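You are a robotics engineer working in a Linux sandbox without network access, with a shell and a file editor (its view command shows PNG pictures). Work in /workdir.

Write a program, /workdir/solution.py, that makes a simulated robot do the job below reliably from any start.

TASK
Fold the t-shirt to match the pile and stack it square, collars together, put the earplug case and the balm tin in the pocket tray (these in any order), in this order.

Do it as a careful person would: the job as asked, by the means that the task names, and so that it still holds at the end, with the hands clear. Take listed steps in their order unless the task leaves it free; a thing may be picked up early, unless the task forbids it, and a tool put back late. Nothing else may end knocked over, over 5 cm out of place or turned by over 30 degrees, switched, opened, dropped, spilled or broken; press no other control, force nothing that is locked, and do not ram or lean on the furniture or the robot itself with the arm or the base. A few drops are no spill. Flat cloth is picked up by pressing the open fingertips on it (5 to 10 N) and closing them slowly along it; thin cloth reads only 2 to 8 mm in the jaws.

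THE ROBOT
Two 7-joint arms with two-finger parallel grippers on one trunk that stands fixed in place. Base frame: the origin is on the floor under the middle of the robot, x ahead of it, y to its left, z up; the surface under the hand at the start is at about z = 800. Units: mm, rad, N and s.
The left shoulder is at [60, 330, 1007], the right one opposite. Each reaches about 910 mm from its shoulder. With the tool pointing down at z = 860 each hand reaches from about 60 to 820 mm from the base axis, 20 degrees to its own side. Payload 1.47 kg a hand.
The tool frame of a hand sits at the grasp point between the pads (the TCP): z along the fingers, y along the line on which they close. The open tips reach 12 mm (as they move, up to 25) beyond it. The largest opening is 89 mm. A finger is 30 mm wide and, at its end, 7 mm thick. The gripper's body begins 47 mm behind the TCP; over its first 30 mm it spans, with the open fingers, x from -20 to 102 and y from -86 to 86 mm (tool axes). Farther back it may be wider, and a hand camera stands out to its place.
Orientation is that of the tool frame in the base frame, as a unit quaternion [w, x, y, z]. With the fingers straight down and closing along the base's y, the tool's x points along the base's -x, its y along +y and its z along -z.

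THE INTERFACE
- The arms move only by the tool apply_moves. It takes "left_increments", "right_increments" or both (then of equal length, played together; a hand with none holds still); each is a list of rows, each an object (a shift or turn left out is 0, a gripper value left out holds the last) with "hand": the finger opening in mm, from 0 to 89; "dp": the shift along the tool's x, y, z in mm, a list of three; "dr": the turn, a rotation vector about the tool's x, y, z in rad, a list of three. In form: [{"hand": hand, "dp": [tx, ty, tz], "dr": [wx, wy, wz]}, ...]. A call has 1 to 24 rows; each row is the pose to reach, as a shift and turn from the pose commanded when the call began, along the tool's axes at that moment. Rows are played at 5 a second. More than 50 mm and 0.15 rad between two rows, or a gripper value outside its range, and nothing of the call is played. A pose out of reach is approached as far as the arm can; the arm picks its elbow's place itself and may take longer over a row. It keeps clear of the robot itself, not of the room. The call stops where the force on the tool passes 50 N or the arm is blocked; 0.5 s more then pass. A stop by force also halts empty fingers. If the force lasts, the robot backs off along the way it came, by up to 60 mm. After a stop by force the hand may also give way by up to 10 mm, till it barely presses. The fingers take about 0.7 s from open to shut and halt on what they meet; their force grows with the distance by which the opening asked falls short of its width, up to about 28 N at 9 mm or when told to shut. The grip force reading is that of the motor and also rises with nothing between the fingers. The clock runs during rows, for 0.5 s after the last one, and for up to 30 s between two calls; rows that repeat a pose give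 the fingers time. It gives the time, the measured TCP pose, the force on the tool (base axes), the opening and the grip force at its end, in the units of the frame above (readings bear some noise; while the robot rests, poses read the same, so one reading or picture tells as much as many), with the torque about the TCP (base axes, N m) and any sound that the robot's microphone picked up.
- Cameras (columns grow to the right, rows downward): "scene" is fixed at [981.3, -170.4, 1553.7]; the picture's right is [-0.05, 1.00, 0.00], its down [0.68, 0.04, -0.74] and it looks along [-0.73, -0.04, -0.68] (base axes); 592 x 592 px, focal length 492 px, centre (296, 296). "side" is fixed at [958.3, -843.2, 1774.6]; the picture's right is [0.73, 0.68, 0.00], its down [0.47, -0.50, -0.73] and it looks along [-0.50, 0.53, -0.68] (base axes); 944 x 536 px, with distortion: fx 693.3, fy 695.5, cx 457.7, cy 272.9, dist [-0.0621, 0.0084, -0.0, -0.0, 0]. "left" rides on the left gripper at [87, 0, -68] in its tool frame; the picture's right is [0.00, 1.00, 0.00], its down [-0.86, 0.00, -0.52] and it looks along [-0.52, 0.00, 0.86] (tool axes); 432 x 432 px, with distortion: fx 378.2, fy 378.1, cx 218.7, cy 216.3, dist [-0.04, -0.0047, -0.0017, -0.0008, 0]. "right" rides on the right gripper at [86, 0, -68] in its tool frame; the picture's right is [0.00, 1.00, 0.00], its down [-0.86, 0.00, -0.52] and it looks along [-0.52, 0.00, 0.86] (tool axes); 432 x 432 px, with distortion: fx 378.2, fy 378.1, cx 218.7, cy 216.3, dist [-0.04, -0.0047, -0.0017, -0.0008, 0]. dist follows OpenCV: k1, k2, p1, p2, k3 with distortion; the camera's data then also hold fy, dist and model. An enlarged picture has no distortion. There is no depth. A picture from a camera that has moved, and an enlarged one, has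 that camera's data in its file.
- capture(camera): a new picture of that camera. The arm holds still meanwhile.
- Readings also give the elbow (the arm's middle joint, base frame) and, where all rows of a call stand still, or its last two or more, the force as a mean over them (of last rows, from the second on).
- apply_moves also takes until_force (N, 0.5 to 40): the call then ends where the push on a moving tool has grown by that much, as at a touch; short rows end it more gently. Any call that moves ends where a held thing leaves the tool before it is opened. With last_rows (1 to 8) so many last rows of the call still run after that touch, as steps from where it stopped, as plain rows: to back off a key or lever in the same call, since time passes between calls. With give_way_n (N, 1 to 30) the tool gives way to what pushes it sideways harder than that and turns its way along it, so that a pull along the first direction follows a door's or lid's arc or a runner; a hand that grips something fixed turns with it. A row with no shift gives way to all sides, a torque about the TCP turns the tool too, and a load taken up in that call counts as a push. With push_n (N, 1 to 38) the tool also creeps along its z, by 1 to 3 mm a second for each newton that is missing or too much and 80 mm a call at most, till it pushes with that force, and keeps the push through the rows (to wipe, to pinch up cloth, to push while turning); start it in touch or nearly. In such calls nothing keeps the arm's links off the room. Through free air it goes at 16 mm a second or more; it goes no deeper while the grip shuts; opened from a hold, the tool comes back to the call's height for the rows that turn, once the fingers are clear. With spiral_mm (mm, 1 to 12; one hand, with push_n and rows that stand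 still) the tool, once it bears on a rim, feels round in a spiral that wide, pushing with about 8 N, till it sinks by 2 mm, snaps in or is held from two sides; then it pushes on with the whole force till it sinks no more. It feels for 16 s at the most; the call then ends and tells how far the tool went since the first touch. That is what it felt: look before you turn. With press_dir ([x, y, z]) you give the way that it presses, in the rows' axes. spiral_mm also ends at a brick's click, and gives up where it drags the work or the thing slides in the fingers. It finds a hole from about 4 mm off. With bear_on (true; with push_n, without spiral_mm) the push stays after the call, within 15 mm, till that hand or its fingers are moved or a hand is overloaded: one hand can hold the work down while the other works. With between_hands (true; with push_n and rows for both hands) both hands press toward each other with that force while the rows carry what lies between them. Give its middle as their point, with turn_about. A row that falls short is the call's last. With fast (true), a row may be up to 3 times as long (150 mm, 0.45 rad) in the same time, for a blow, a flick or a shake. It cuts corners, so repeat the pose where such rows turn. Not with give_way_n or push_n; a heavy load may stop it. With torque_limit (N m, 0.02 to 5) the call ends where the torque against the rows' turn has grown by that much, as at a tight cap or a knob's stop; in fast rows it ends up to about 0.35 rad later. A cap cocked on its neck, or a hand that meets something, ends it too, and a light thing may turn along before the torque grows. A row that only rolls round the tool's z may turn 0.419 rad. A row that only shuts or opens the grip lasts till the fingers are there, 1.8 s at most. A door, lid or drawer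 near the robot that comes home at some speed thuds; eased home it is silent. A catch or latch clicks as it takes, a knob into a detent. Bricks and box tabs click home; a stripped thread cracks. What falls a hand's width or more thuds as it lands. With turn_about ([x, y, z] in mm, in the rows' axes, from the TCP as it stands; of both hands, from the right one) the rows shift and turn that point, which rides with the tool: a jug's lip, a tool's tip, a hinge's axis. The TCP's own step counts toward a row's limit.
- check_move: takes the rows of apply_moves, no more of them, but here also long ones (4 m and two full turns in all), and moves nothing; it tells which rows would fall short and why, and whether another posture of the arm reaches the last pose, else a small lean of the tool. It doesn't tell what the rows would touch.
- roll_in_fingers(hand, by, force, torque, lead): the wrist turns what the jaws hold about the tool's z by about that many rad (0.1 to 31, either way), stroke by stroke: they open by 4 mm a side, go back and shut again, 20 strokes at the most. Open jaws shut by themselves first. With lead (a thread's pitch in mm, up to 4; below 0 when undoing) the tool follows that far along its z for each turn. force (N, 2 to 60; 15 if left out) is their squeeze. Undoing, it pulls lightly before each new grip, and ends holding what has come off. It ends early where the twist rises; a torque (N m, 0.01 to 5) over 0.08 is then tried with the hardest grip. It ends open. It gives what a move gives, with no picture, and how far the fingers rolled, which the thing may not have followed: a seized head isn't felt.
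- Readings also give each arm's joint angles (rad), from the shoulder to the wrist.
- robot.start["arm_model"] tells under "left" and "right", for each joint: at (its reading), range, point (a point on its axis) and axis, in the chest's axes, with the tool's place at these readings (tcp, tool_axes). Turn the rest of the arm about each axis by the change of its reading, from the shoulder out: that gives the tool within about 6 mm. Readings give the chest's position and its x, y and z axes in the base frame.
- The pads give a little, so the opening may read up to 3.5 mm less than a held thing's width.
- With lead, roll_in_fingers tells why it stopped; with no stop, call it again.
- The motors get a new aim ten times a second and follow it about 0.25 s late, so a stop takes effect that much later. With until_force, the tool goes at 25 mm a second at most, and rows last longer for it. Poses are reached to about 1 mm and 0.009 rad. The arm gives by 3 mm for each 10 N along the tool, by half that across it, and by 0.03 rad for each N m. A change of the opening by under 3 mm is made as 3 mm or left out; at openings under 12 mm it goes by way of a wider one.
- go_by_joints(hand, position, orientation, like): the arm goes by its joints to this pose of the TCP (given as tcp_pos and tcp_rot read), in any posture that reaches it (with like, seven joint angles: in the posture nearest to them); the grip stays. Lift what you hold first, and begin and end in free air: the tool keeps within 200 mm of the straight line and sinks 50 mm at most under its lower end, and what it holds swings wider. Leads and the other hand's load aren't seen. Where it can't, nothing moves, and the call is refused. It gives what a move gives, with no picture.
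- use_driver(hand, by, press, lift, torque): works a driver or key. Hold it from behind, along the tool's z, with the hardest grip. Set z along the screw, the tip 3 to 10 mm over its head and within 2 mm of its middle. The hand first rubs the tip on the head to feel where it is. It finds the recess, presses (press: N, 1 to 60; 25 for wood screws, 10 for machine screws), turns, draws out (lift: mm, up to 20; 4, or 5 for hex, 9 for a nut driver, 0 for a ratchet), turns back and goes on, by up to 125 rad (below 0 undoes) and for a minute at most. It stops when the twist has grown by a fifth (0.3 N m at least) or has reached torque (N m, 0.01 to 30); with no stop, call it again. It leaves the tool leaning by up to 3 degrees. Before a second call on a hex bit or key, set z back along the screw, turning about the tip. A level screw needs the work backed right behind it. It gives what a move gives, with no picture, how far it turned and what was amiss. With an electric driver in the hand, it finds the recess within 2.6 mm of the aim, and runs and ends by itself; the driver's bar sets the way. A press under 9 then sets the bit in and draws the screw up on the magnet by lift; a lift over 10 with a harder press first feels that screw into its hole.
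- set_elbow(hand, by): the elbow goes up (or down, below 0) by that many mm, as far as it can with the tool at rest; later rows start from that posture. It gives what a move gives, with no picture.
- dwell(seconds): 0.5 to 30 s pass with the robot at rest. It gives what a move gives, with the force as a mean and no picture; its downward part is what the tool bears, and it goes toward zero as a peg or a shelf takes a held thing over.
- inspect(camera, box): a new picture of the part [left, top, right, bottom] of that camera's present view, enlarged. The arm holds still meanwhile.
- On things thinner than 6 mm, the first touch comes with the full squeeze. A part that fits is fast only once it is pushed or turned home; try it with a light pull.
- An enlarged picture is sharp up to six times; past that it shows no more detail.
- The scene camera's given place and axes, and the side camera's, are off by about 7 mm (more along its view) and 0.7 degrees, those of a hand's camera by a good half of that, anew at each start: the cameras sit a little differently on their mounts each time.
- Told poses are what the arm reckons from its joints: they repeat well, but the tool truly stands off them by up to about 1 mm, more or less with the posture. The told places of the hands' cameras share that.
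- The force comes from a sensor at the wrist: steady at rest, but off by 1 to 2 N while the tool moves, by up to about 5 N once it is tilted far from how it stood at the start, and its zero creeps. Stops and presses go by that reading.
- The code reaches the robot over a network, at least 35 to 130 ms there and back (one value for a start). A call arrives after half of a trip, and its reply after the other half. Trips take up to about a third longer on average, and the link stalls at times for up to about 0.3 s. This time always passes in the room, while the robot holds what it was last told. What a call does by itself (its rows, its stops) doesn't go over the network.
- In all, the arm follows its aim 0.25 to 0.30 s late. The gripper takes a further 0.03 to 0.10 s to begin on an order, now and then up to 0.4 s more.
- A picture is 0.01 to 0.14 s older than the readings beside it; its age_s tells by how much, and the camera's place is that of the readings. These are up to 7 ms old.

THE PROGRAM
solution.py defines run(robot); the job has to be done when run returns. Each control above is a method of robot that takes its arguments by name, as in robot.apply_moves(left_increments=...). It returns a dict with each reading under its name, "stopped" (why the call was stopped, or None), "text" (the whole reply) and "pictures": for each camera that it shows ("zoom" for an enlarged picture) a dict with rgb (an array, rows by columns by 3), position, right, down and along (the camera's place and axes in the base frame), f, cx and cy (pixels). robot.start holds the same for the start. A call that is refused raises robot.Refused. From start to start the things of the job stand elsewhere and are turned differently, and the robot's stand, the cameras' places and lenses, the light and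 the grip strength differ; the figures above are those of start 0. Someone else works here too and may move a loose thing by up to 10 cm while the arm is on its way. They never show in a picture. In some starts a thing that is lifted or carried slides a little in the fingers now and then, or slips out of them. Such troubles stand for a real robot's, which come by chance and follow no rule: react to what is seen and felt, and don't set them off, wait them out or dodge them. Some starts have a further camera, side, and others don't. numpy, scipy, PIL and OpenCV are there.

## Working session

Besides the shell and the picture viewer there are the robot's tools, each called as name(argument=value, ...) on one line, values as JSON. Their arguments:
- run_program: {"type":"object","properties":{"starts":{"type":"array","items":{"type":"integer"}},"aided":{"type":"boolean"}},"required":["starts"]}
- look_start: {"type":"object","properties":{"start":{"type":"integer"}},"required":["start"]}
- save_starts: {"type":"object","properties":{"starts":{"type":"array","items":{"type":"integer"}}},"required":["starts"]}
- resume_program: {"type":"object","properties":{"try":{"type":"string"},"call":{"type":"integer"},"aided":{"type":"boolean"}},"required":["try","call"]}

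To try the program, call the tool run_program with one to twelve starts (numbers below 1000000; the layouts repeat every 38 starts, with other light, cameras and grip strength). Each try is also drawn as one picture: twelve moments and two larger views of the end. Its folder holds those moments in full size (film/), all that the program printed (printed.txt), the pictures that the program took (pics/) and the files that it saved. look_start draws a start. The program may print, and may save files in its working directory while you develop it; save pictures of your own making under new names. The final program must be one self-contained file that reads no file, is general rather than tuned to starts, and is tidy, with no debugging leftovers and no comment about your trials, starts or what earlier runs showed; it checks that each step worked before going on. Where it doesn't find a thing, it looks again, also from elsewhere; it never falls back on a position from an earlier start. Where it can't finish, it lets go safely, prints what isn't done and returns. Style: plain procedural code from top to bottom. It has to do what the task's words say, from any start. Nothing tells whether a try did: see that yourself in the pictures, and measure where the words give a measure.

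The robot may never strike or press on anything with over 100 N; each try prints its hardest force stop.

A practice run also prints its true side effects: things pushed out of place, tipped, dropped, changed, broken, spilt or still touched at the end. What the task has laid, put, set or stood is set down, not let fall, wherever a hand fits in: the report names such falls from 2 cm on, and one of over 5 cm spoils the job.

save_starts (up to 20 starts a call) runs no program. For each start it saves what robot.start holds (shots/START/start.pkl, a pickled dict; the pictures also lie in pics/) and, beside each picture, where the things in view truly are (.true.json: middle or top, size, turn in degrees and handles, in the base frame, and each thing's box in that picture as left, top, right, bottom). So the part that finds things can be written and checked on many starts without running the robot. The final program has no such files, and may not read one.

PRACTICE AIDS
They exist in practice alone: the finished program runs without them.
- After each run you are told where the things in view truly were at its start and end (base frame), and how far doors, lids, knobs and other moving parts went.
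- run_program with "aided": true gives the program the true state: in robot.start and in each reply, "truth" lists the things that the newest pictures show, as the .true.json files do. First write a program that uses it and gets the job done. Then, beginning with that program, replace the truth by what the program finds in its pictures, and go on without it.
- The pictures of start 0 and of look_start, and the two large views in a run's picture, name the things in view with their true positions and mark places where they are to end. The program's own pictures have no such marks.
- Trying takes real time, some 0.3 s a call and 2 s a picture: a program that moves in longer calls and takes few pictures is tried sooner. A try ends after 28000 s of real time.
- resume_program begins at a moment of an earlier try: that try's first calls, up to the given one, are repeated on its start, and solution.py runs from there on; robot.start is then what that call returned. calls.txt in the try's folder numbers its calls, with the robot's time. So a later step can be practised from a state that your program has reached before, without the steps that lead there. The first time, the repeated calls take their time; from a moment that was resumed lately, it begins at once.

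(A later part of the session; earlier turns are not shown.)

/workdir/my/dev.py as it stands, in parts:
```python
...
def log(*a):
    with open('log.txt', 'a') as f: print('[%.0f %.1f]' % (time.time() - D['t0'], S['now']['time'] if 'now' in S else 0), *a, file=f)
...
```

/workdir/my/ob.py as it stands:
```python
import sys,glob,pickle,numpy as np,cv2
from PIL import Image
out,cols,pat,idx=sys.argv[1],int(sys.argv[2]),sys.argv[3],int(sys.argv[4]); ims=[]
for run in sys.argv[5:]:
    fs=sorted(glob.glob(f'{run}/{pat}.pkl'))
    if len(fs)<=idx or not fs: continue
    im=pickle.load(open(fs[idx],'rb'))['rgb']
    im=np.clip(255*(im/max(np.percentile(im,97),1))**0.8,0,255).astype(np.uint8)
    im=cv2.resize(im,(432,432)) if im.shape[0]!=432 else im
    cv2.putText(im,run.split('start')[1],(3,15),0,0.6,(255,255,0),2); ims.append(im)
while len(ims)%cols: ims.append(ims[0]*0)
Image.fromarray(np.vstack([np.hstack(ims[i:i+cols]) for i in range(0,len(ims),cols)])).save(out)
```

run_program(starts=[76,77,78,80,81,82,83,84,85,86,87,103], aided=true)

```text
start 76: the program ran to its end; ended at 208 s after 103 calls; force stops 0; side effects: crew pile was pushed out of place; picture: runs/020_start76/film.png
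truly, at the start (base frame, mm): blue crew t-shirt middle [480.0, -499.0, 845.0], its own corners (two of the hem, then the upper outer ends) [[373.0, -510.0, 808.0], [492.0, -492.0, 801.0], [379.0, -567.0, 801.0], [406.0, -442.0, 801.0]], the middle of its top edge [609.0, -528.0, 803.0], 11% lying open; earplug case middle [461.0, 128.0, 810.0], turned -61.0 degrees; pocket tray top [355.0, 95.0, 804.0], turned -97.0 degrees; balm tin middle [456.0, 17.0, 810.0], turned -90.0 degrees; pocket tray middle [355.0, 95.0, 812.0], turned -97.0 degrees; drill driver chuck middle [737.0, -40.0, 1007.0], turned to -0.0 degrees (shut 0.0, open 360.0)
truly, at the end (base frame, mm): blue crew t-shirt middle [515.0, -312.0, 856.0], its own corners (two of the hem, then the upper outer ends) [[658.0, -266.0, 841.0], [652.0, -303.0, 840.0], [541.0, -250.0, 840.0], [582.0, -320.0, 851.0]], the middle of its top edge [687.0, -323.0, 841.0], 25% lying open; earplug case middle [461.0, 128.0, 810.0], turned -61.0 degrees; pocket tray top [355.0, 95.0, 804.0], turned -97.0 degrees; balm tin middle [456.0, 17.0, 810.0], turned -90.0 degrees; pocket tray middle [355.0, 95.0, 812.0], turned -97.0 degrees; folded crew t-shirt middle [532.0, -359.0, 809.0], turned -89.0 degrees; folded crew t-shirt middle [535.0, -314.0, 829.0], turned -88.0 degrees; drill driver chuck middle [737.0, -40.0, 1007.0], turned to -0.0 degrees (shut 0.0, open 360.0)
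truly, parts that move: drill driver chuck turns from 0 (shut) to 360 (open) degrees: -0 at the start, -0 to -0 on the way, -0 at the end; glue gun trigger slides from 0 (shut) to 12 (open) mm: -0 at the start, -0 to -0 on the way, -0 at the end; glue gun switch turns from -8 (shut) to 8 (open) degrees: -8 at the start, -8 to -8 on the way, -8 at the end; fluted dowel slides from 0 (shut) to 25 (open) mm: 0 at the start, 0 to 0 on the way, 0 at the end; drill driver trigger slides from 0 (shut) to 8 (open) mm: -0 at the start, -0 to -0 on the way, -0 at the end; drill driver battery release button slides from 0 (shut) to 4 (open) mm: -0 at the start, -0 to -0 on the way, -0 at the end; drill driver direction switch slides from 0 (shut) to 8 (open) mm: 0 at the start, 0 to 0 on the way, 0 at the end; arbor press ram slides from 0 (shut) to 40 (open) mm: -0 at the start, -0 to -0 on the way, -0 at the end

start 77: the program ran to its end; ended at 222 s after 106 calls; force stops 0; side effects: crew pile was pushed out of place; picture: runs/020_start77/film.png
truly, at the start (base frame, mm): blue crew t-shirt middle [462.0, -534.0, 845.0], its own corners (two of the hem, then the upper outer ends) [[354.0, -541.0, 808.0], [473.0, -527.0, 801.0], [358.0, -598.0, 801.0], [390.0, -473.0, 801.0]], the middle of its top edge [589.0, -567.0, 803.0], 12% lying open; earplug case middle [458.0, 48.0, 810.0], turned -88.0 degrees; pocket tray top [370.0, 14.0, 804.0], turned -88.0 degrees; balm tin middle [483.0, -41.0, 810.0], turned -97.0 degrees; pocket tray middle [370.0, 14.0, 812.0], turned -88.0 degrees; drill driver chuck middle [737.0, -90.0, 1007.0], turned to -0.0 degrees (shut 0.0, open 360.0)
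truly, at the end (base frame, mm): blue crew t-shirt middle [508.0, -315.0, 852.0], its own corners (two of the hem, then the upper outer ends) [[627.0, -290.0, 847.0], [652.0, -339.0, 841.0], [543.0, -261.0, 840.0], [582.0, -341.0, 858.0]], the middle of its top edge [692.0, -319.0, 841.0], 28% lying open; earplug case middle [458.0, 48.0, 810.0], turned -88.0 degrees; pocket tray top [370.0, 14.0, 804.0], turned -88.0 degrees; balm tin middle [483.0, -41.0, 810.0], turned -97.0 degrees; pocket tray middle [370.0, 14.0, 812.0], turned -88.0 degrees; folded crew t-shirt middle [531.0, -313.0, 829.0], turned -88.0 degrees; folded crew t-shirt middle [537.0, -319.0, 809.0], turned -90.0 degrees; drill driver chuck middle [737.0, -90.0, 1007.0], turned to -0.0 degrees (shut 0.0, open 360.0)
truly, parts that move: drill driver chuck turns from 0 (shut) to 360 (open) degrees: -0 at the start, -0 to -0 on the way, -0 at the end; glue gun trigger slides from 0 (shut) to 12 (open) mm: -0 at the start, -0 to -0 on the way, -0 at the end; glue gun switch turns from -8 (shut) to 8 (open) degrees: -8 at the start, -8 to -8 on the way, -8 at the end; fluted dowel slides from 0 (shut) to 25 (open) mm: 0 at the start, 0 to 0 on the way, 0 at the end; drill driver trigger slides from 0 (shut) to 8 (open) mm: -0 at the start, -0 to -0 on the way, -0 at the end; drill driver battery release button slides from 0 (shut) to 4 (open) mm: -0 at the start, -0 to -0 on the way, -0 at the end; drill driver direction switch slides from 0 (shut) to 8 (open) mm: 0 at the start, 0 to 0 on the way, 0 at the end; arbor press ram slides from 0 (shut) to 40 (open) mm: -0 at the start, -0 to -0 on the way, -0 at the end

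start 78: the program ran to its end; ended at 201 s after 104 calls; force stops 0; side effects: crew pile was pushed out of place; picture: runs/020_start78/film.png
truly, at the start (base frame, mm): blue crew t-shirt middle [347.0, -491.0, 845.0], its own corners (two of the hem, then the upper outer ends) [[240.0, -500.0, 808.0], [359.0, -485.0, 801.0], [244.0, -556.0, 802.0], [275.0, -432.0, 801.0]], the middle of its top edge [475.0, -524.0, 803.0], 11% lying open; earplug case middle [455.0, 133.0, 810.0], turned -73.0 degrees; pocket tray top [316.0, 116.0, 804.0], turned -84.0 degrees; balm tin middle [427.0, 25.0, 810.0], turned -95.0 degrees; pocket tray middle [316.0, 116.0, 812.0], turned -84.0 degrees; drill driver chuck middle [687.0, -40.0, 1007.0], turned to -0.0 degrees (shut 0.0, open 360.0)
truly, at the end (base frame, mm): blue crew t-shirt middle [482.0, -307.0, 852.0], its own corners (two of the hem, then the upper outer ends) [[600.0, -259.0, 841.0], [584.0, -304.0, 843.0], [516.0, -252.0, 840.0], [551.0, -307.0, 862.0]], the middle of its top edge [677.0, -296.0, 841.0], 29% lying open; earplug case middle [455.0, 133.0, 810.0], turned -73.0 degrees; pocket tray top [316.0, 116.0, 804.0], turned -84.0 degrees; balm tin middle [427.0, 25.0, 810.0], turned -95.0 degrees; pocket tray middle [316.0, 116.0, 812.0], turned -84.0 degrees; folded crew t-shirt middle [520.0, -298.0, 829.0], turned -81.0 degrees; folded crew t-shirt middle [524.0, -296.0, 809.0], turned -84.0 degrees; drill driver chuck middle [687.0, -40.0, 1007.0], turned to -0.0 degrees (shut 0.0, open 360.0); arbor press ram middle [825.0, -780.0, 990.0], slid to -0.0 (shut 0.0, open 40.0); fluted dowel middle [825.0, -780.0, 882.0], slid to 0.0 (shut 0.0, open 25.0); dowel joint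 block middle [825.0, -780.0, 850.0], turned -90.0 degrees; drill driver trigger middle [782.0, -40.0, 959.0], slid to -0.0 (shut 0.0, open 8.0)
truly, parts that move: drill driver chuck turns from 0 (shut) to 360 (open) degrees: -0 at the start, -0 to -0 on the way, -0 at the end; glue gun trigger slides from 0 (shut) to 12 (open) mm: -0 at the start, -0 to -0 on the way, -0 at the end; glue gun switch turns from -8 (shut) to 8 (open) degrees: -8 at the start, -8 to -8 on the way, -8 at the end; fluted dowel slides from 0 (shut) to 25 (open) mm: 0 at the start, 0 to 0 on the way, 0 at the end; drill driver trigger slides from 0 (shut) to 8 (open) mm: -0 at the start, -0 to -0 on the way, -0 at the end; drill driver battery release button slides from 0 (shut) to 4 (open) mm: -0 at the start, -0 to -0 on the way, -0 at the end; drill driver direction switch slides from 0 (shut) to 8 (open) mm: 0 at the start, 0 to 0 on the way, 0 at the end; arbor press ram slides from 0 (shut) to 40 (open) mm: -0 at the start, -0 to -0 on the way, -0 at the end

start 80: the program ran to its end; ended at 212 s after 102 calls; force stops 0; side effects: crew pile was pushed out of place; picture: runs/020_start80/film.png
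truly, at the start (base frame, mm): blue crew t-shirt middle [438.0, -509.0, 845.0], its own corners (two of the hem, then the upper outer ends) [[331.0, -518.0, 808.0], [450.0, -503.0, 801.0], [335.0, -573.0, 802.0], [366.0, -450.0, 801.0]], the middle of its top edge [566.0, -542.0, 803.0], 11% lying open; earplug case middle [560.0, 136.0, 810.0], turned -92.0 degrees; pocket tray top [423.0, 128.0, 804.0], turned -79.0 degrees; balm tin middle [545.0, 31.0, 810.0], turned -116.0 degrees; pocket tray middle [423.0, 128.0, 812.0], turned -79.0 degrees; drill driver chuck middle [787.0, -40.0, 1007.0], turned to -0.0 degrees (shut 0.0, open 360.0)
truly, at the end (base frame, mm): blue crew t-shirt middle [509.0, -253.0, 852.0], its own corners (two of the hem, then the upper outer ends) [[647.0, -229.0, 841.0], [619.0, -282.0, 841.0], [539.0, -197.0, 840.0], [587.0, -275.0, 850.0]], the middle of its top edge [701.0, -280.0, 841.0], 29% lying open; earplug case middle [560.0, 136.0, 810.0], turned -92.0 degrees; pocket tray top [423.0, 128.0, 804.0], turned -79.0 degrees; balm tin middle [545.0, 31.0, 810.0], turned -116.0 degrees; pocket tray middle [423.0, 128.0, 812.0], turned -79.0 degrees; folded crew t-shirt middle [542.0, -294.0, 809.0], turned -96.0 degrees; folded crew t-shirt middle [542.0, -256.0, 829.0], turned -93.0 degrees; drill driver chuck middle [787.0, -40.0, 1007.0], turned to -0.0 degrees (shut 0.0, open 360.0)
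truly, parts that move: drill driver chuck turns from 0 (shut) to 360 (open) degrees: -0 at the start, -0 to -0 on the way, -0 at the end; drill driver battery release button slides from 0 (shut) to 4 (open) mm: -0 at the start, -0 to -0 on the way, -0 at the end; drill driver trigger slides from 0 (shut) to 8 (open) mm: -0 at the start, -0 to -0 on the way, -0 at the end; drill driver direction switch slides from 0 (shut) to 8 (open) mm: 0 at the start, 0 to 0 on the way, 0 at the end; fluted dowel slides from 0 (shut) to 25 (open) mm: 0 at the start, 0 to 0 on the way, 0 at the end; arbor press ram slides from 0 (shut) to 40 (open) mm: -0 at the start, -0 to -0 on the way, -0 at the end

start 81: the program ran to its end; ended at 208 s after 98 calls; force stops 0; side effects: crew pile was pushed out of place; picture: runs/020_start81/film.png
truly, at the start (base frame, mm): blue crew t-shirt middle [501.0, -472.0, 845.0], its own corners (two of the hem, then the upper outer ends) [[395.0, -491.0, 808.0], [512.0, -464.0, 801.0], [405.0, -546.0, 801.0], [423.0, -420.0, 801.0]], the middle of its top edge [631.0, -491.0, 803.0], 12% lying open; earplug case middle [525.0, 161.0, 810.0], turned -68.0 degrees; pocket tray top [398.0, 164.0, 804.0], turned -106.0 degrees; balm tin middle [526.0, 74.0, 810.0], turned -64.0 degrees; pocket tray middle [398.0, 164.0, 812.0], turned -106.0 degrees; drill driver chuck middle [787.0, 10.0, 1007.0], turned to -0.0 degrees (shut 0.0, open 360.0)
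truly, at the end (base frame, mm): blue crew t-shirt middle [511.0, -309.0, 855.0], its own corners (two of the hem, then the upper outer ends) [[614.0, -298.0, 841.0], [659.0, -339.0, 844.0], [550.0, -243.0, 840.0], [591.0, -338.0, 848.0]], the middle of its top edge [693.0, -335.0, 841.0], 26% lying open; earplug case middle [525.0, 161.0, 810.0], turned -68.0 degrees; pocket tray top [398.0, 164.0, 804.0], turned -106.0 degrees; balm tin middle [526.0, 74.0, 810.0], turned -64.0 degrees; pocket tray middle [398.0, 164.0, 812.0], turned -106.0 degrees; folded crew t-shirt middle [536.0, -320.0, 829.0], turned -92.0 degrees; folded crew t-shirt middle [541.0, -331.0, 809.0], turned -94.0 degrees; drill driver chuck middle [787.0, 10.0, 1007.0], turned to -0.0 degrees (shut 0.0, open 360.0)
truly, parts that move: drill driver chuck turns from 0 (shut) to 360 (open) degrees: -0 at the start, -0 to -0 on the way, -0 at the end; drill driver trigger slides from 0 (shut) to 8 (open) mm: -0 at the start, -0 to -0 on the way, -0 at the end; drill driver battery release button slides from 0 (shut) to 4 (open) mm: -0 at the start, -0 to -0 on the way, -0 at the end; drill driver direction switch slides from 0 (shut) to 8 (open) mm: 0 at the start, 0 to 0 on the way, 0 at the end; arbor press ram slides from 0 (shut) to 40 (open) mm: -0 at the start, -0 to -0 on the way, -0 at the end; fluted dowel slides from 0 (shut) to 25 (open) mm: 0 at the start, 0 to 0 on the way, 0 at the end

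start 82: the program ran to its end; ended at 217 s after 105 calls; force stops 0; side effects: crew pile was pushed out of place; picture: runs/020_start82/film.png
truly, at the start (base frame, mm): blue crew t-shirt middle [449.0, -580.0, 845.0], its own corners (two of the hem, then the upper outer ends) [[341.0, -582.0, 808.0], [461.0, -574.0, 801.0], [342.0, -639.0, 801.0], [380.0, -516.0, 801.0]], the middle of its top edge [574.0, -620.0, 803.0], 12% lying open; earplug case middle [480.0, 40.0, 810.0], turned -64.0 degrees; pocket tray top [368.0, -1.0, 804.0], turned -76.0 degrees; balm tin middle [511.0, -108.0, 810.0], turned -71.0 degrees; pocket tray middle [368.0, -1.0, 812.0], turned -76.0 degrees
truly, at the end (base frame, mm): blue crew t-shirt middle [496.0, -336.0, 855.0], its own corners (two of the hem, then the upper outer ends) [[620.0, -311.0, 841.0], [639.0, -363.0, 840.0], [526.0, -281.0, 847.0], [564.0, -356.0, 858.0]], the middle of its top edge [669.0, -356.0, 841.0], 27% lying open; earplug case middle [480.0, 40.0, 810.0], turned -64.0 degrees; pocket tray top [368.0, -1.0, 804.0], turned -76.0 degrees; balm tin middle [511.0, -108.0, 810.0], turned -71.0 degrees; pocket tray middle [368.0, -1.0, 812.0], turned -76.0 degrees; folded crew t-shirt middle [516.0, -338.0, 829.0], turned -91.0 degrees; folded crew t-shirt middle [521.0, -348.0, 809.0], turned -93.0 degrees
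truly, parts that move: drill driver chuck turns from 0 (shut) to 360 (open) degrees: -0 at the start, -0 to -0 on the way, -0 at the end; drill driver trigger slides from 0 (shut) to 8 (open) mm: -0 at the start, -0 to -0 on the way, -0 at the end; drill driver battery release button slides from 0 (shut) to 4 (open) mm: -0 at the start, -0 to -0 on the way, -0 at the end; drill driver direction switch slides from 0 (shut) to 8 (open) mm: 0 at the start, 0 to 0 on the way, 0 at the end; fluted dowel slides from 0 (shut) to 25 (open) mm: 0 at the start, 0 to 0 on the way, 0 at the end

start 83: the program ran to its end; ended at 219 s after 106 calls; force stops 0; side effects: crew pile was pushed out of place; picture: runs/020_start83/film.png
truly, at the start (base frame, mm): blue crew t-shirt middle [476.0, -537.0, 845.0], its own corners (two of the hem, then the upper outer ends) [[368.0, -543.0, 808.0], [487.0, -531.0, 801.0], [371.0, -600.0, 801.0], [405.0, -476.0, 801.0]], the middle of its top edge [602.0, -573.0, 803.0], 11% lying open; earplug case middle [533.0, 87.0, 810.0], turned -85.0 degrees; pocket tray top [411.0, 33.0, 804.0], turned -119.0 degrees; balm tin middle [526.0, -60.0, 810.0], turned -95.0 degrees; pocket tray middle [411.0, 33.0, 812.0], turned -119.0 degrees; drill driver chuck middle [787.0, -90.0, 1007.0], turned to -0.0 degrees (shut 0.0, open 360.0); drill driver trigger middle [882.0, -90.0, 959.0], slid to -0.0 (shut 0.0, open 8.0)
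truly, at the end (base frame, mm): blue crew t-shirt middle [505.0, -309.0, 853.0], its own corners (two of the hem, then the upper outer ends) [[632.0, -266.0, 841.0], [620.0, -328.0, 850.0], [535.0, -242.0, 840.0], [582.0, -320.0, 859.0]], the middle of its top edge [694.0, -321.0, 841.0], 27% lying open; earplug case middle [533.0, 87.0, 810.0], turned -85.0 degrees; pocket tray top [411.0, 33.0, 804.0], turned -119.0 degrees; balm tin middle [526.0, -60.0, 810.0], turned -95.0 degrees; pocket tray middle [411.0, 33.0, 812.0], turned -119.0 degrees; folded crew t-shirt middle [533.0, -311.0, 829.0], turned -87.0 degrees; folded crew t-shirt middle [538.0, -316.0, 809.0], turned -89.0 degrees
truly, parts that move: drill driver chuck turns from 0 (shut) to 360 (open) degrees: -0 at the start, -0 to -0 on the way, -0 at the end; drill driver trigger slides from 0 (shut) to 8 (open) mm: -0 at the start, -0 to -0 on the way, -0 at the end; glue gun trigger slides from 0 (shut) to 12 (open) mm: -0 at the start, -0 to -0 on the way, -0 at the end; glue gun switch turns from -8 (shut) to 8 (open) degrees: -8 at the start, -8 to -8 on the way, -8 at the end; fluted dowel slides from 0 (shut) to 25 (open) mm: 0 at the start, 0 to 0 on the way, 0 at the end; drill driver battery release button slides from 0 (shut) to 4 (open) mm: -0 at the start, -0 to -0 on the way, -0 at the end; drill driver direction switch slides from 0 (shut) to 8 (open) mm: 0 at the start, 0 to 0 on the way, 0 at the end; arbor press ram slides from 0 (shut) to 40 (open) mm: -0 at the start, -0 to -0 on the way, -0 at the end

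start 84: the program ran to its end; ended at 226 s after 112 calls; force stops 0; side effects: crew pile was pushed out of place; picture: runs/020_start84/film.png
truly, at the start (base frame, mm): blue crew t-shirt middle [562.0, -657.0, 845.0], its own corners (two of the hem, then the upper outer ends) [[456.0, -671.0, 808.0], [573.0, -649.0, 801.0], [463.0, -728.0, 801.0], [486.0, -602.0, 801.0]], the middle of its top edge [691.0, -681.0, 803.0], 12% lying open; earplug case middle [593.0, -25.0, 810.0], turned -117.0 degrees; pocket tray top [479.0, -67.0, 804.0], turned -96.0 degrees; balm tin middle [596.0, -161.0, 810.0], turned -68.0 degrees
truly, at the end (base frame, mm): blue crew t-shirt middle [504.0, -358.0, 854.0], its own corners (two of the hem, then the upper outer ends) [[667.0, -295.0, 840.0], [627.0, -351.0, 841.0], [521.0, -306.0, 840.0], [556.0, -367.0, 859.0]], the middle of its top edge [679.0, -367.0, 843.0], 28% lying open; earplug case middle [593.0, -25.0, 810.0], turned -117.0 degrees; pocket tray top [479.0, -67.0, 804.0], turned -96.0 degrees; balm tin middle [596.0, -161.0, 810.0], turned -68.0 degrees; folded crew t-shirt middle [539.0, -355.0, 829.0], turned -92.0 degrees; folded crew t-shirt middle [540.0, -365.0, 809.0], turned -94.0 degrees; pocket tray middle [479.0, -67.0, 812.0], turned -96.0 degrees
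truly, parts that move: drill driver chuck turns from 0 (shut) to 360 (open) degrees: -0 at the start, -0 to -0 on the way, -0 at the end; drill driver battery release button slides from 0 (shut) to 4 (open) mm: -0 at the start, -0 to -0 on the way, -0 at the end; fluted dowel slides from 0 (shut) to 25 (open) mm: 0 at the start, 0 to 0 on the way, 0 at the end; arbor press ram slides from 0 (shut) to 40 (open) mm: -0 at the start, -0 to -0 on the way, -0 at the end

start 85: the program ran to its end; ended at 220 s after 107 calls; force stops 0; side effects: crew pile was pushed out of place; picture: runs/020_start85/film.png
truly, at the start (base frame, mm): blue crew t-shirt middle [536.0, -487.0, 845.0], its own corners (two of the hem, then the upper outer ends) [[428.0, -493.0, 808.0], [547.0, -480.0, 801.0], [431.0, -549.0, 801.0], [464.0, -426.0, 801.0]], the middle of its top edge [662.0, -521.0, 803.0], 11% lying open; earplug case middle [560.0, 103.0, 810.0], turned -61.0 degrees; pocket tray top [441.0, 76.0, 804.0], turned -98.0 degrees; balm tin middle [579.0, -6.0, 810.0], turned -65.0 degrees
truly, at the end (base frame, mm): blue crew t-shirt middle [522.0, -256.0, 853.0], its own corners (two of the hem, then the upper outer ends) [[648.0, -236.0, 841.0], [657.0, -275.0, 841.0], [544.0, -207.0, 840.0], [599.0, -265.0, 847.0]], the middle of its top edge [709.0, -271.0, 841.0], 28% lying open; earplug case middle [560.0, 103.0, 810.0], turned -61.0 degrees; pocket tray top [441.0, 76.0, 804.0], turned -98.0 degrees; balm tin middle [579.0, -6.0, 810.0], turned -65.0 degrees; pocket tray middle [441.0, 76.0, 812.0], turned -98.0 degrees; folded crew t-shirt middle [555.0, -286.0, 809.0], turned -92.0 degrees; folded crew t-shirt middle [552.0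, -259.0, 829.0], turned -90.0 degrees
truly, parts that move: drill driver chuck turns from 0 (shut) to 360 (open) degrees: -0 at the start, -0 to -0 on the way, -0 at the end; drill driver trigger slides from 0 (shut) to 8 (open) mm: -0 at the start, -0 to -0 on the way, -0 at the end; drill driver battery release button slides from 0 (shut) to 4 (open) mm: -0 at the start, -0 to -0 on the way, -0 at the end; drill driver direction switch slides from 0 (shut) to 8 (open) mm: 0 at the start, 0 to 0 on the way, 0 at the end

start 86: the program ran to its end; ended at 229 s after 111 calls; force stops 0; side effects: crew pile was pushed out of place; picture: runs/020_start86/film.png
truly, at the start (base frame, mm): blue crew t-shirt middle [468.0, -648.0, 845.0], its own corners (two of the hem, then the upper outer ends) [[360.0, -654.0, 808.0], [479.0, -641.0, 801.0], [363.0, -711.0, 801.0], [396.0, -587.0, 801.0]], the middle of its top edge [594.0, -682.0, 803.0], 12% lying open; earplug case middle [504.0, -73.0, 810.0], turned -107.0 degrees; pocket tray top [373.0, -54.0, 804.0], turned -78.0 degrees; balm tin middle [506.0, -150.0, 810.0], turned -83.0 degrees; pocket tray middle [373.0, -54.0, 812.0], turned -78.0 degrees
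truly, at the end (base frame, mm): blue crew t-shirt middle [454.0, -378.0, 857.0], its own corners (two of the hem, then the upper outer ends) [[571.0, -367.0, 845.0], [551.0, -366.0, 841.0], [479.0, -318.0, 840.0], [547.0, -394.0, 859.0]], the middle of its top edge [645.0, -385.0, 841.0], 27% lying open; earplug case middle [504.0, -73.0, 810.0], turned -107.0 degrees; pocket tray top [373.0, -54.0, 804.0], turned -78.0 degrees; balm tin middle [506.0, -150.0, 810.0], turned -83.0 degrees; folded crew t-shirt middle [486.0, -375.0, 829.0], turned -87.0 degrees; folded crew t-shirt middle [491.0, -381.0, 809.0], turned -89.0 degrees; pocket tray middle [373.0, -54.0, 812.0], turned -78.0 degrees
truly, parts that move: drill driver chuck turns from 0 (shut) to 360 (open) degrees: -0 at the start, -0 to -0 on the way, -0 at the end; glue gun trigger slides from 0 (shut) to 12 (open) mm: -0 at the start, -0 to -0 on the way, -0 at the end; glue gun switch turns from -8 (shut) to 8 (open) degrees: -8 at the start, -8 to -8 on the way, -8 at the end; fluted dowel slides from 0 (shut) to 25 (open) mm: 0 at the start, 0 to 0 on the way, 0 at the end; drill driver trigger slides from 0 (shut) to 8 (open) mm: -0 at the start, -0 to -0 on the way, -0 at the end; drill driver battery release button slides from 0 (shut) to 4 (open) mm: -0 at the start, -0 to -0 on the way, -0 at the end; drill driver direction switch slides from 0 (shut) to 8 (open) mm: 0 at the start, 0 to 0 on the way, 0 at the end; arbor press ram slides from 0 (shut) to 40 (open) mm: -0 at the start, -0 to -0 on the way, -0 at the end

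start 87: the program ran to its end; ended at 239 s after 113 calls; force stops 0; side effects: crew pile was pushed out of place; picture: runs/020_start87/film.png
truly, at the start (base frame, mm): blue crew t-shirt middle [458.0, -665.0, 845.0], its own corners (two of the hem, then the upper outer ends) [[350.0, -676.0, 808.0], [469.0, -658.0, 801.0], [356.0, -733.0, 801.0], [383.0, -608.0, 801.0]], the middle of its top edge [586.0, -694.0, 803.0], 11% lying open; earplug case middle [520.0, -17.0, 810.0], turned -114.0 degrees; pocket tray top [388.0, -47.0, 804.0], turned -86.0 degrees; balm tin middle [544.0, -158.0, 810.0], turned -115.0 degrees; pocket tray middle [388.0, -47.0, 812.0], turned -86.0 degrees; drill driver chuck middle [787.0, -190.0, 1007.0], turned to -0.0 degrees (shut 0.0, open 360.0)
truly, at the end (base frame, mm): blue crew t-shirt middle [479.0, -369.0, 854.0], its own corners (two of the hem, then the upper outer ends) [[581.0, -263.0, 851.0], [594.0, -372.0, 841.0], [503.0, -310.0, 840.0], [556.0, -366.0, 855.0]], the middle of its top edge [658.0, -385.0, 841.0], 27% lying open; earplug case middle [520.0, -17.0, 810.0], turned -114.0 degrees; pocket tray top [388.0, -47.0, 804.0], turned -86.0 degrees; balm tin middle [544.0, -158.0, 810.0], turned -115.0 degrees; folded crew t-shirt middle [507.0, -370.0, 829.0], turned -90.0 degrees; folded crew t-shirt middle [512.0, -379.0, 809.0], turned -93.0 degrees; pocket tray middle [388.0, -47.0, 812.0], turned -86.0 degrees
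truly, parts that move: drill driver chuck turns from 0 (shut) to 360 (open) degrees: -0 at the start, -0 to -0 on the way, -0 at the end; glue gun trigger slides from 0 (shut) to 12 (open) mm: -0 at the start, -0 to -0 on the way, -0 at the end; glue gun switch turns from -8 (shut) to 8 (open) degrees: -8 at the start, -8 to -8 on the way, -8 at the end; fluted dowel slides from 0 (shut) to 25 (open) mm: 0 at the start, 0 to 0 on the way, 0 at the end; drill driver battery release button slides from 0 (shut) to 4 (open) mm: -0 at the start, -0 to -0 on the way, -0 at the end; drill driver trigger slides from 0 (shut) to 8 (open) mm: -0 at the start, -0 to -0 on the way, -0 at the end; drill driver direction switch slides from 0 (shut) to 8 (open) mm: 0 at the start, 0 to 0 on the way, 0 at the end; arbor press ram slides from 0 (shut) to 40 (open) mm: -0 at the start, -0 to -0 on the way, -0 at the end

start 103: the program ran to its end; ended at 207 s after 103 calls; force stops 0; side effects: crew pile was pushed out of place; picture: runs/020_start103/film.png
truly, at the start (base frame, mm): blue crew t-shirt middle [343.0, -437.0, 845.0], its own corners (two of the hem, then the upper outer ends) [[236.0, -446.0, 808.0], [355.0, -430.0, 801.0], [241.0, -503.0, 801.0], [271.0, -378.0, 801.0]], the middle of its top edge [471.0, -468.0, 803.0], 11% lying open; earplug case middle [448.0, 159.0, 810.0], turned -70.0 degrees; pocket tray top [309.0, 125.0, 804.0], turned -76.0 degrees; balm tin middle [451.0, 77.0, 810.0], turned -78.0 degrees; drill driver chuck middle [687.0, 10.0, 1007.0], turned to -0.0 degrees (shut 0.0, open 360.0); pocket tray middle [309.0, 125.0, 812.0], turned -76.0 degrees
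truly, at the end (base frame, mm): blue crew t-shirt middle [501.0, -280.0, 854.0], its own corners (two of the hem, then the upper outer ends) [[630.0, -227.0, 841.0], [630.0, -278.0, 841.0], [529.0, -226.0, 840.0], [570.0, -265.0, 864.0]], the middle of its top edge [686.0, -270.0, 841.0], 27% lying open; earplug case middle [448.0, 159.0, 810.0], turned -70.0 degrees; pocket tray top [309.0, 125.0, 804.0], turned -76.0 degrees; balm tin middle [451.0, 77.0, 810.0], turned -78.0 degrees; pocket tray middle [309.0, 125.0, 812.0], turned -76.0 degrees; folded crew t-shirt middle [523.0, -278.0, 829.0], turned -82.0 degrees; drill driver chuck middle [687.0, 10.0, 1007.0], turned to -0.0 degrees (shut 0.0, open 360.0); folded crew t-shirt middle [527.0, -278.0, 809.0], turned -85.0 degrees; arbor press ram middle [825.0, -730.0, 990.0], slid to -0.0 (shut 0.0, open 40.0); fluted dowel middle [825.0, -730.0, 882.0], slid to 0.0 (shut 0.0, open 25.0); dowel joint block middle [825.0, -730.0, 850.0], turned -90.0 degrees; drill driver middle [795.0, 10.0, 944.0], turned 90.0 degrees
truly, parts that move: drill driver chuck turns from 0 (shut) to 360 (open) degrees: -0 at the start, -0 to -0 on the way, -0 at the end; glue gun trigger slides from 0 (shut) to 12 (open) mm: -0 at the start, -0 to -0 on the way, -0 at the end; glue gun switch turns from -8 (shut) to 8 (open) degrees: -8 at the start, -8 to -8 on the way, -8 at the end; drill driver battery release button slides from 0 (shut) to 4 (open) mm: -0 at the start, -0 to -0 on the way, -0 at the end; fluted dowel slides from 0 (shut) to 25 (open) mm: 0 at the start, 0 to 0 on the way, 0 at the end; arbor press ram slides from 0 (shut) to 40 (open) mm: -0 at the start, -0 to -0 on the way, -0 at the end
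```

```bash
cd /workdir; I=2 python3 my/pk.py my/v.png 4 'p*_jfold_[rl]*' 850 runs/020_start{76,77,78,80,81,82,83,84,85,86,87,103}; cat > my/sum.sh <<'E'
b=$1; shift; for k in "$@"; do echo "$k $(grep -h 'top .* far\|FREE\|TROUBLE\|TOP emb' runs/${b}_start$k/log.txt | tail -n +2 | cut -d']' -f2- | sed 's/array//g; s/np.float64//; s/own.*//; s/[ ][ ]*/ /g; s/\.,/,/g; s/\.\]/]/g; s/[()]//g; s/top_z//; s/corners//; s/TOP emblem/e/' | tr '\n' ' ')"; done
E
bash my/sum.sh 020 76 77 78 80 81 82 83 84 85 86 87 103
```

```text
76  top 344 far 285  e [-7, -2], -4.6  FREE  901.0  [[ 138, -126, 16], [141, 140, 11], [-166, 130, 23], [-176, -107, 47]]  
77  top 343 far 285  e [-1, -2], -1.2  FREE  891.0  [[ 145, -134, 11], [140, 144, 14], [-188, 125, 30], [-192, -110, 39]]  
78  top 362 far 268  e [-1, 2], -2.5  FREE  881.0  [[ 140, -125, 12], [143, 139, 12], [-187, 133, 19], [-216, -114, 33]]  
80  top 348 far 282  e [-13, -6], -5.7  FREE  882.0  [[145, 114, 14], [-193, 126, 21], [-208, -117, 37], [ 120, -136, 8]]  
81  top 350 far 280  e [-3, -1], -2.5  FREE  896.0  [[ 149, -123, 15], [141, 144, 11], [-176, 138, 21], [-175, -107, 33]]  
82  top 346 far 284  e [-7, 0], -4.2  FREE  897.0  [[ 138, -123, 8], [138, 140, 21], [-183, 119, 23], [-182, -105, 35]]  
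83  top 359 far 271  e [-0, -2], -4.5  FREE  901.0  [[ 144, -125, 15], [149, 127, 22], [-184, 128, 23], [-195, -106, 40]]  
84  top 340 far 285  e [-12, -2], -4.8  FREE  901.0  [[129, 146, 5], [-172, 135, 22], [-200, -109, 45], [ 130, -135, 15]]  
85  top 348 far 282  e [-5, 1], -2.1  FREE  890.0  [[ 144, -119, 18], [138, 147, 10], [-182, 130, 30], [-198, -112, 35]]  
86  top 343 far 285  e [-10, -6], -5.2  FREE  903.0  [[ 136, -114, 1], [147, 118, 23], [-176, 127, 24], [-178, -113, 47]]  
87  top 349 far 281  e [-8, -3], -1.6  FREE  905.0  [[ 144, -124, 16], [139, 138, 24], [-181, 128, 22], [-196, -109, 42]]  
103  top 344 far 285  e [-8, 3], -1.1  FREE  904.0  [[ 149, -123, 10], [133, 141, 20], [-177, 126, 23], [-167, -119, 41]]  
```

View /workdir/my/v.png

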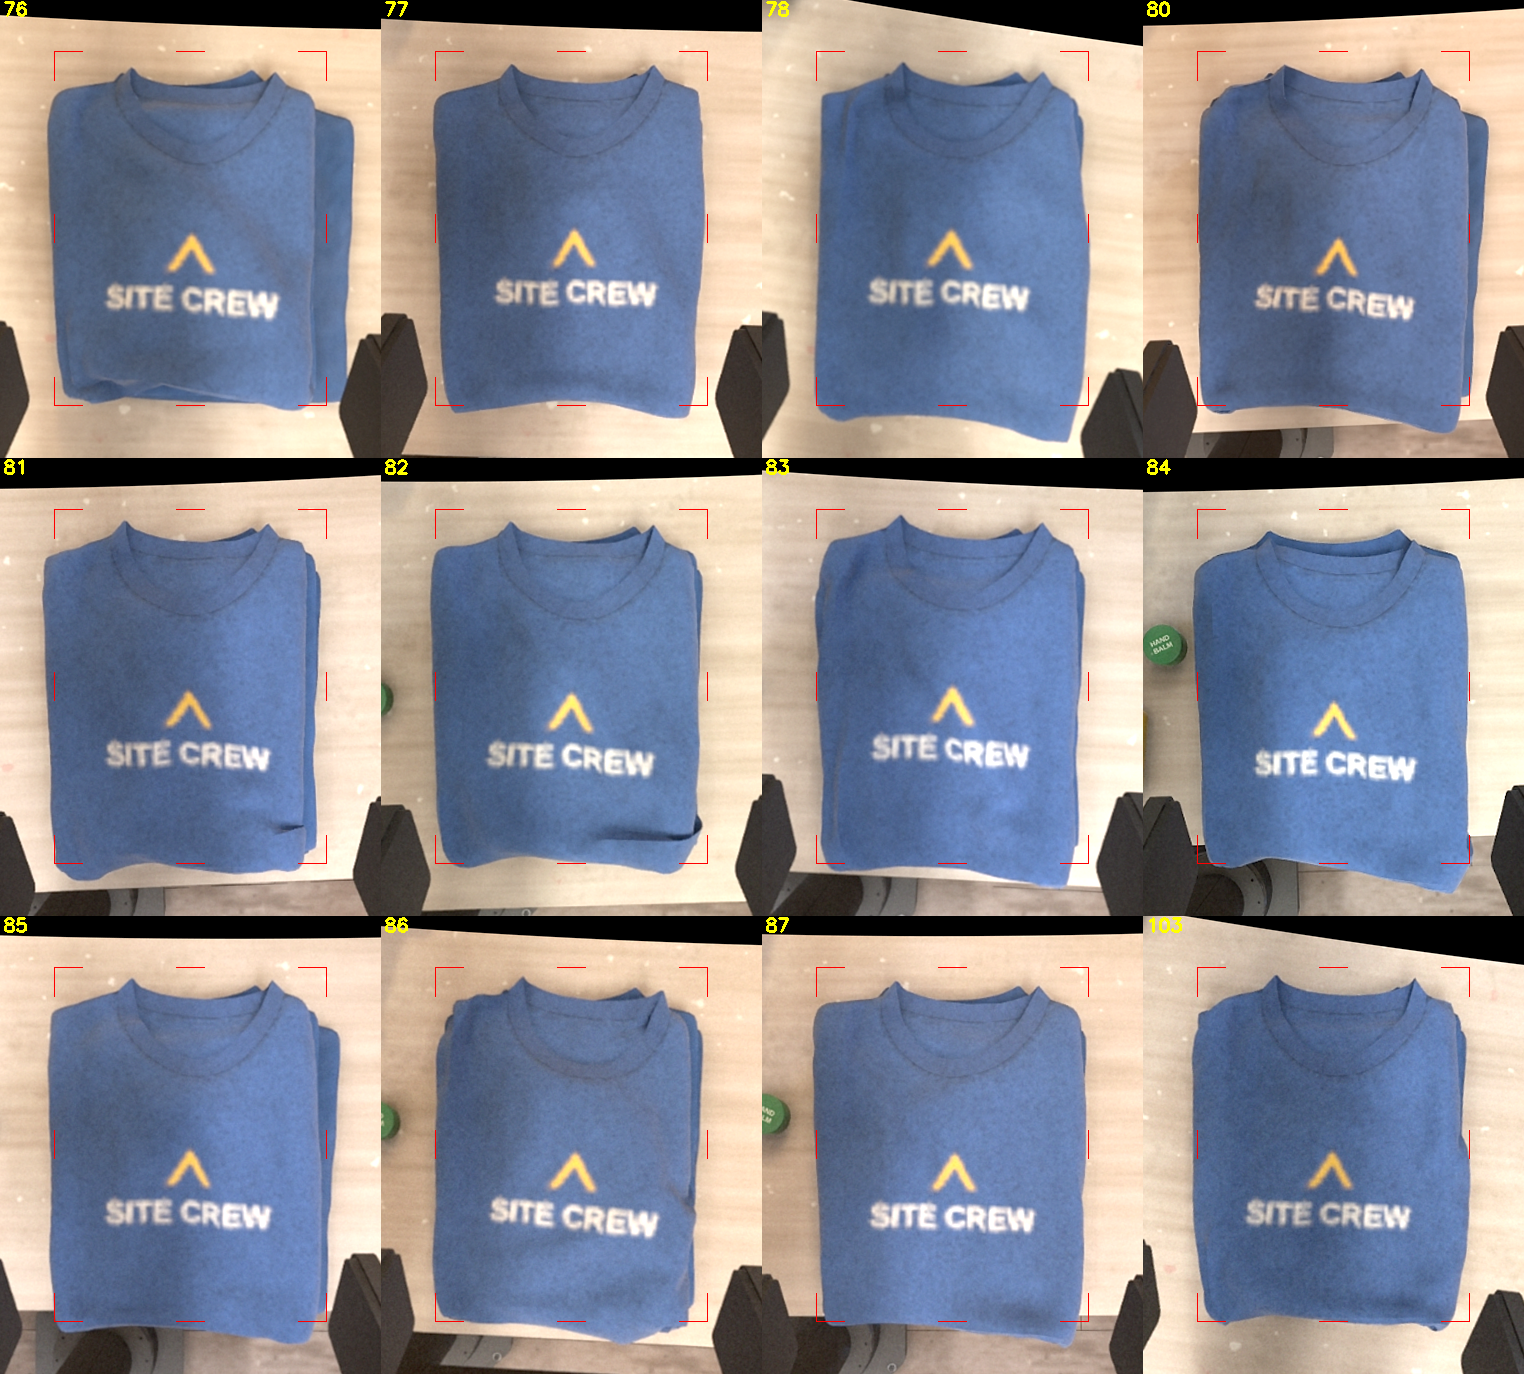

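```bash
cd /workdir; python3 my/ob.py my/v.png 3 'p*_jfold_right' 2 runs/020_start{76,77,78,83,87,103}; python3 - <<'E'
from PIL import Image
a=Image.open('/workdir/runs/020_start83/film.png'); print(a.size)
E
ls runs/020_start83/film
```

```text
(1280, 1000)
00_0s.png
01_21s.png
02_39s.png
03_53s.png
04_70s.png
05_90s.png
06_111s.png
07_131s.png
08_156s.png
09_175s.png
10_199s.png
11_219s.png
```

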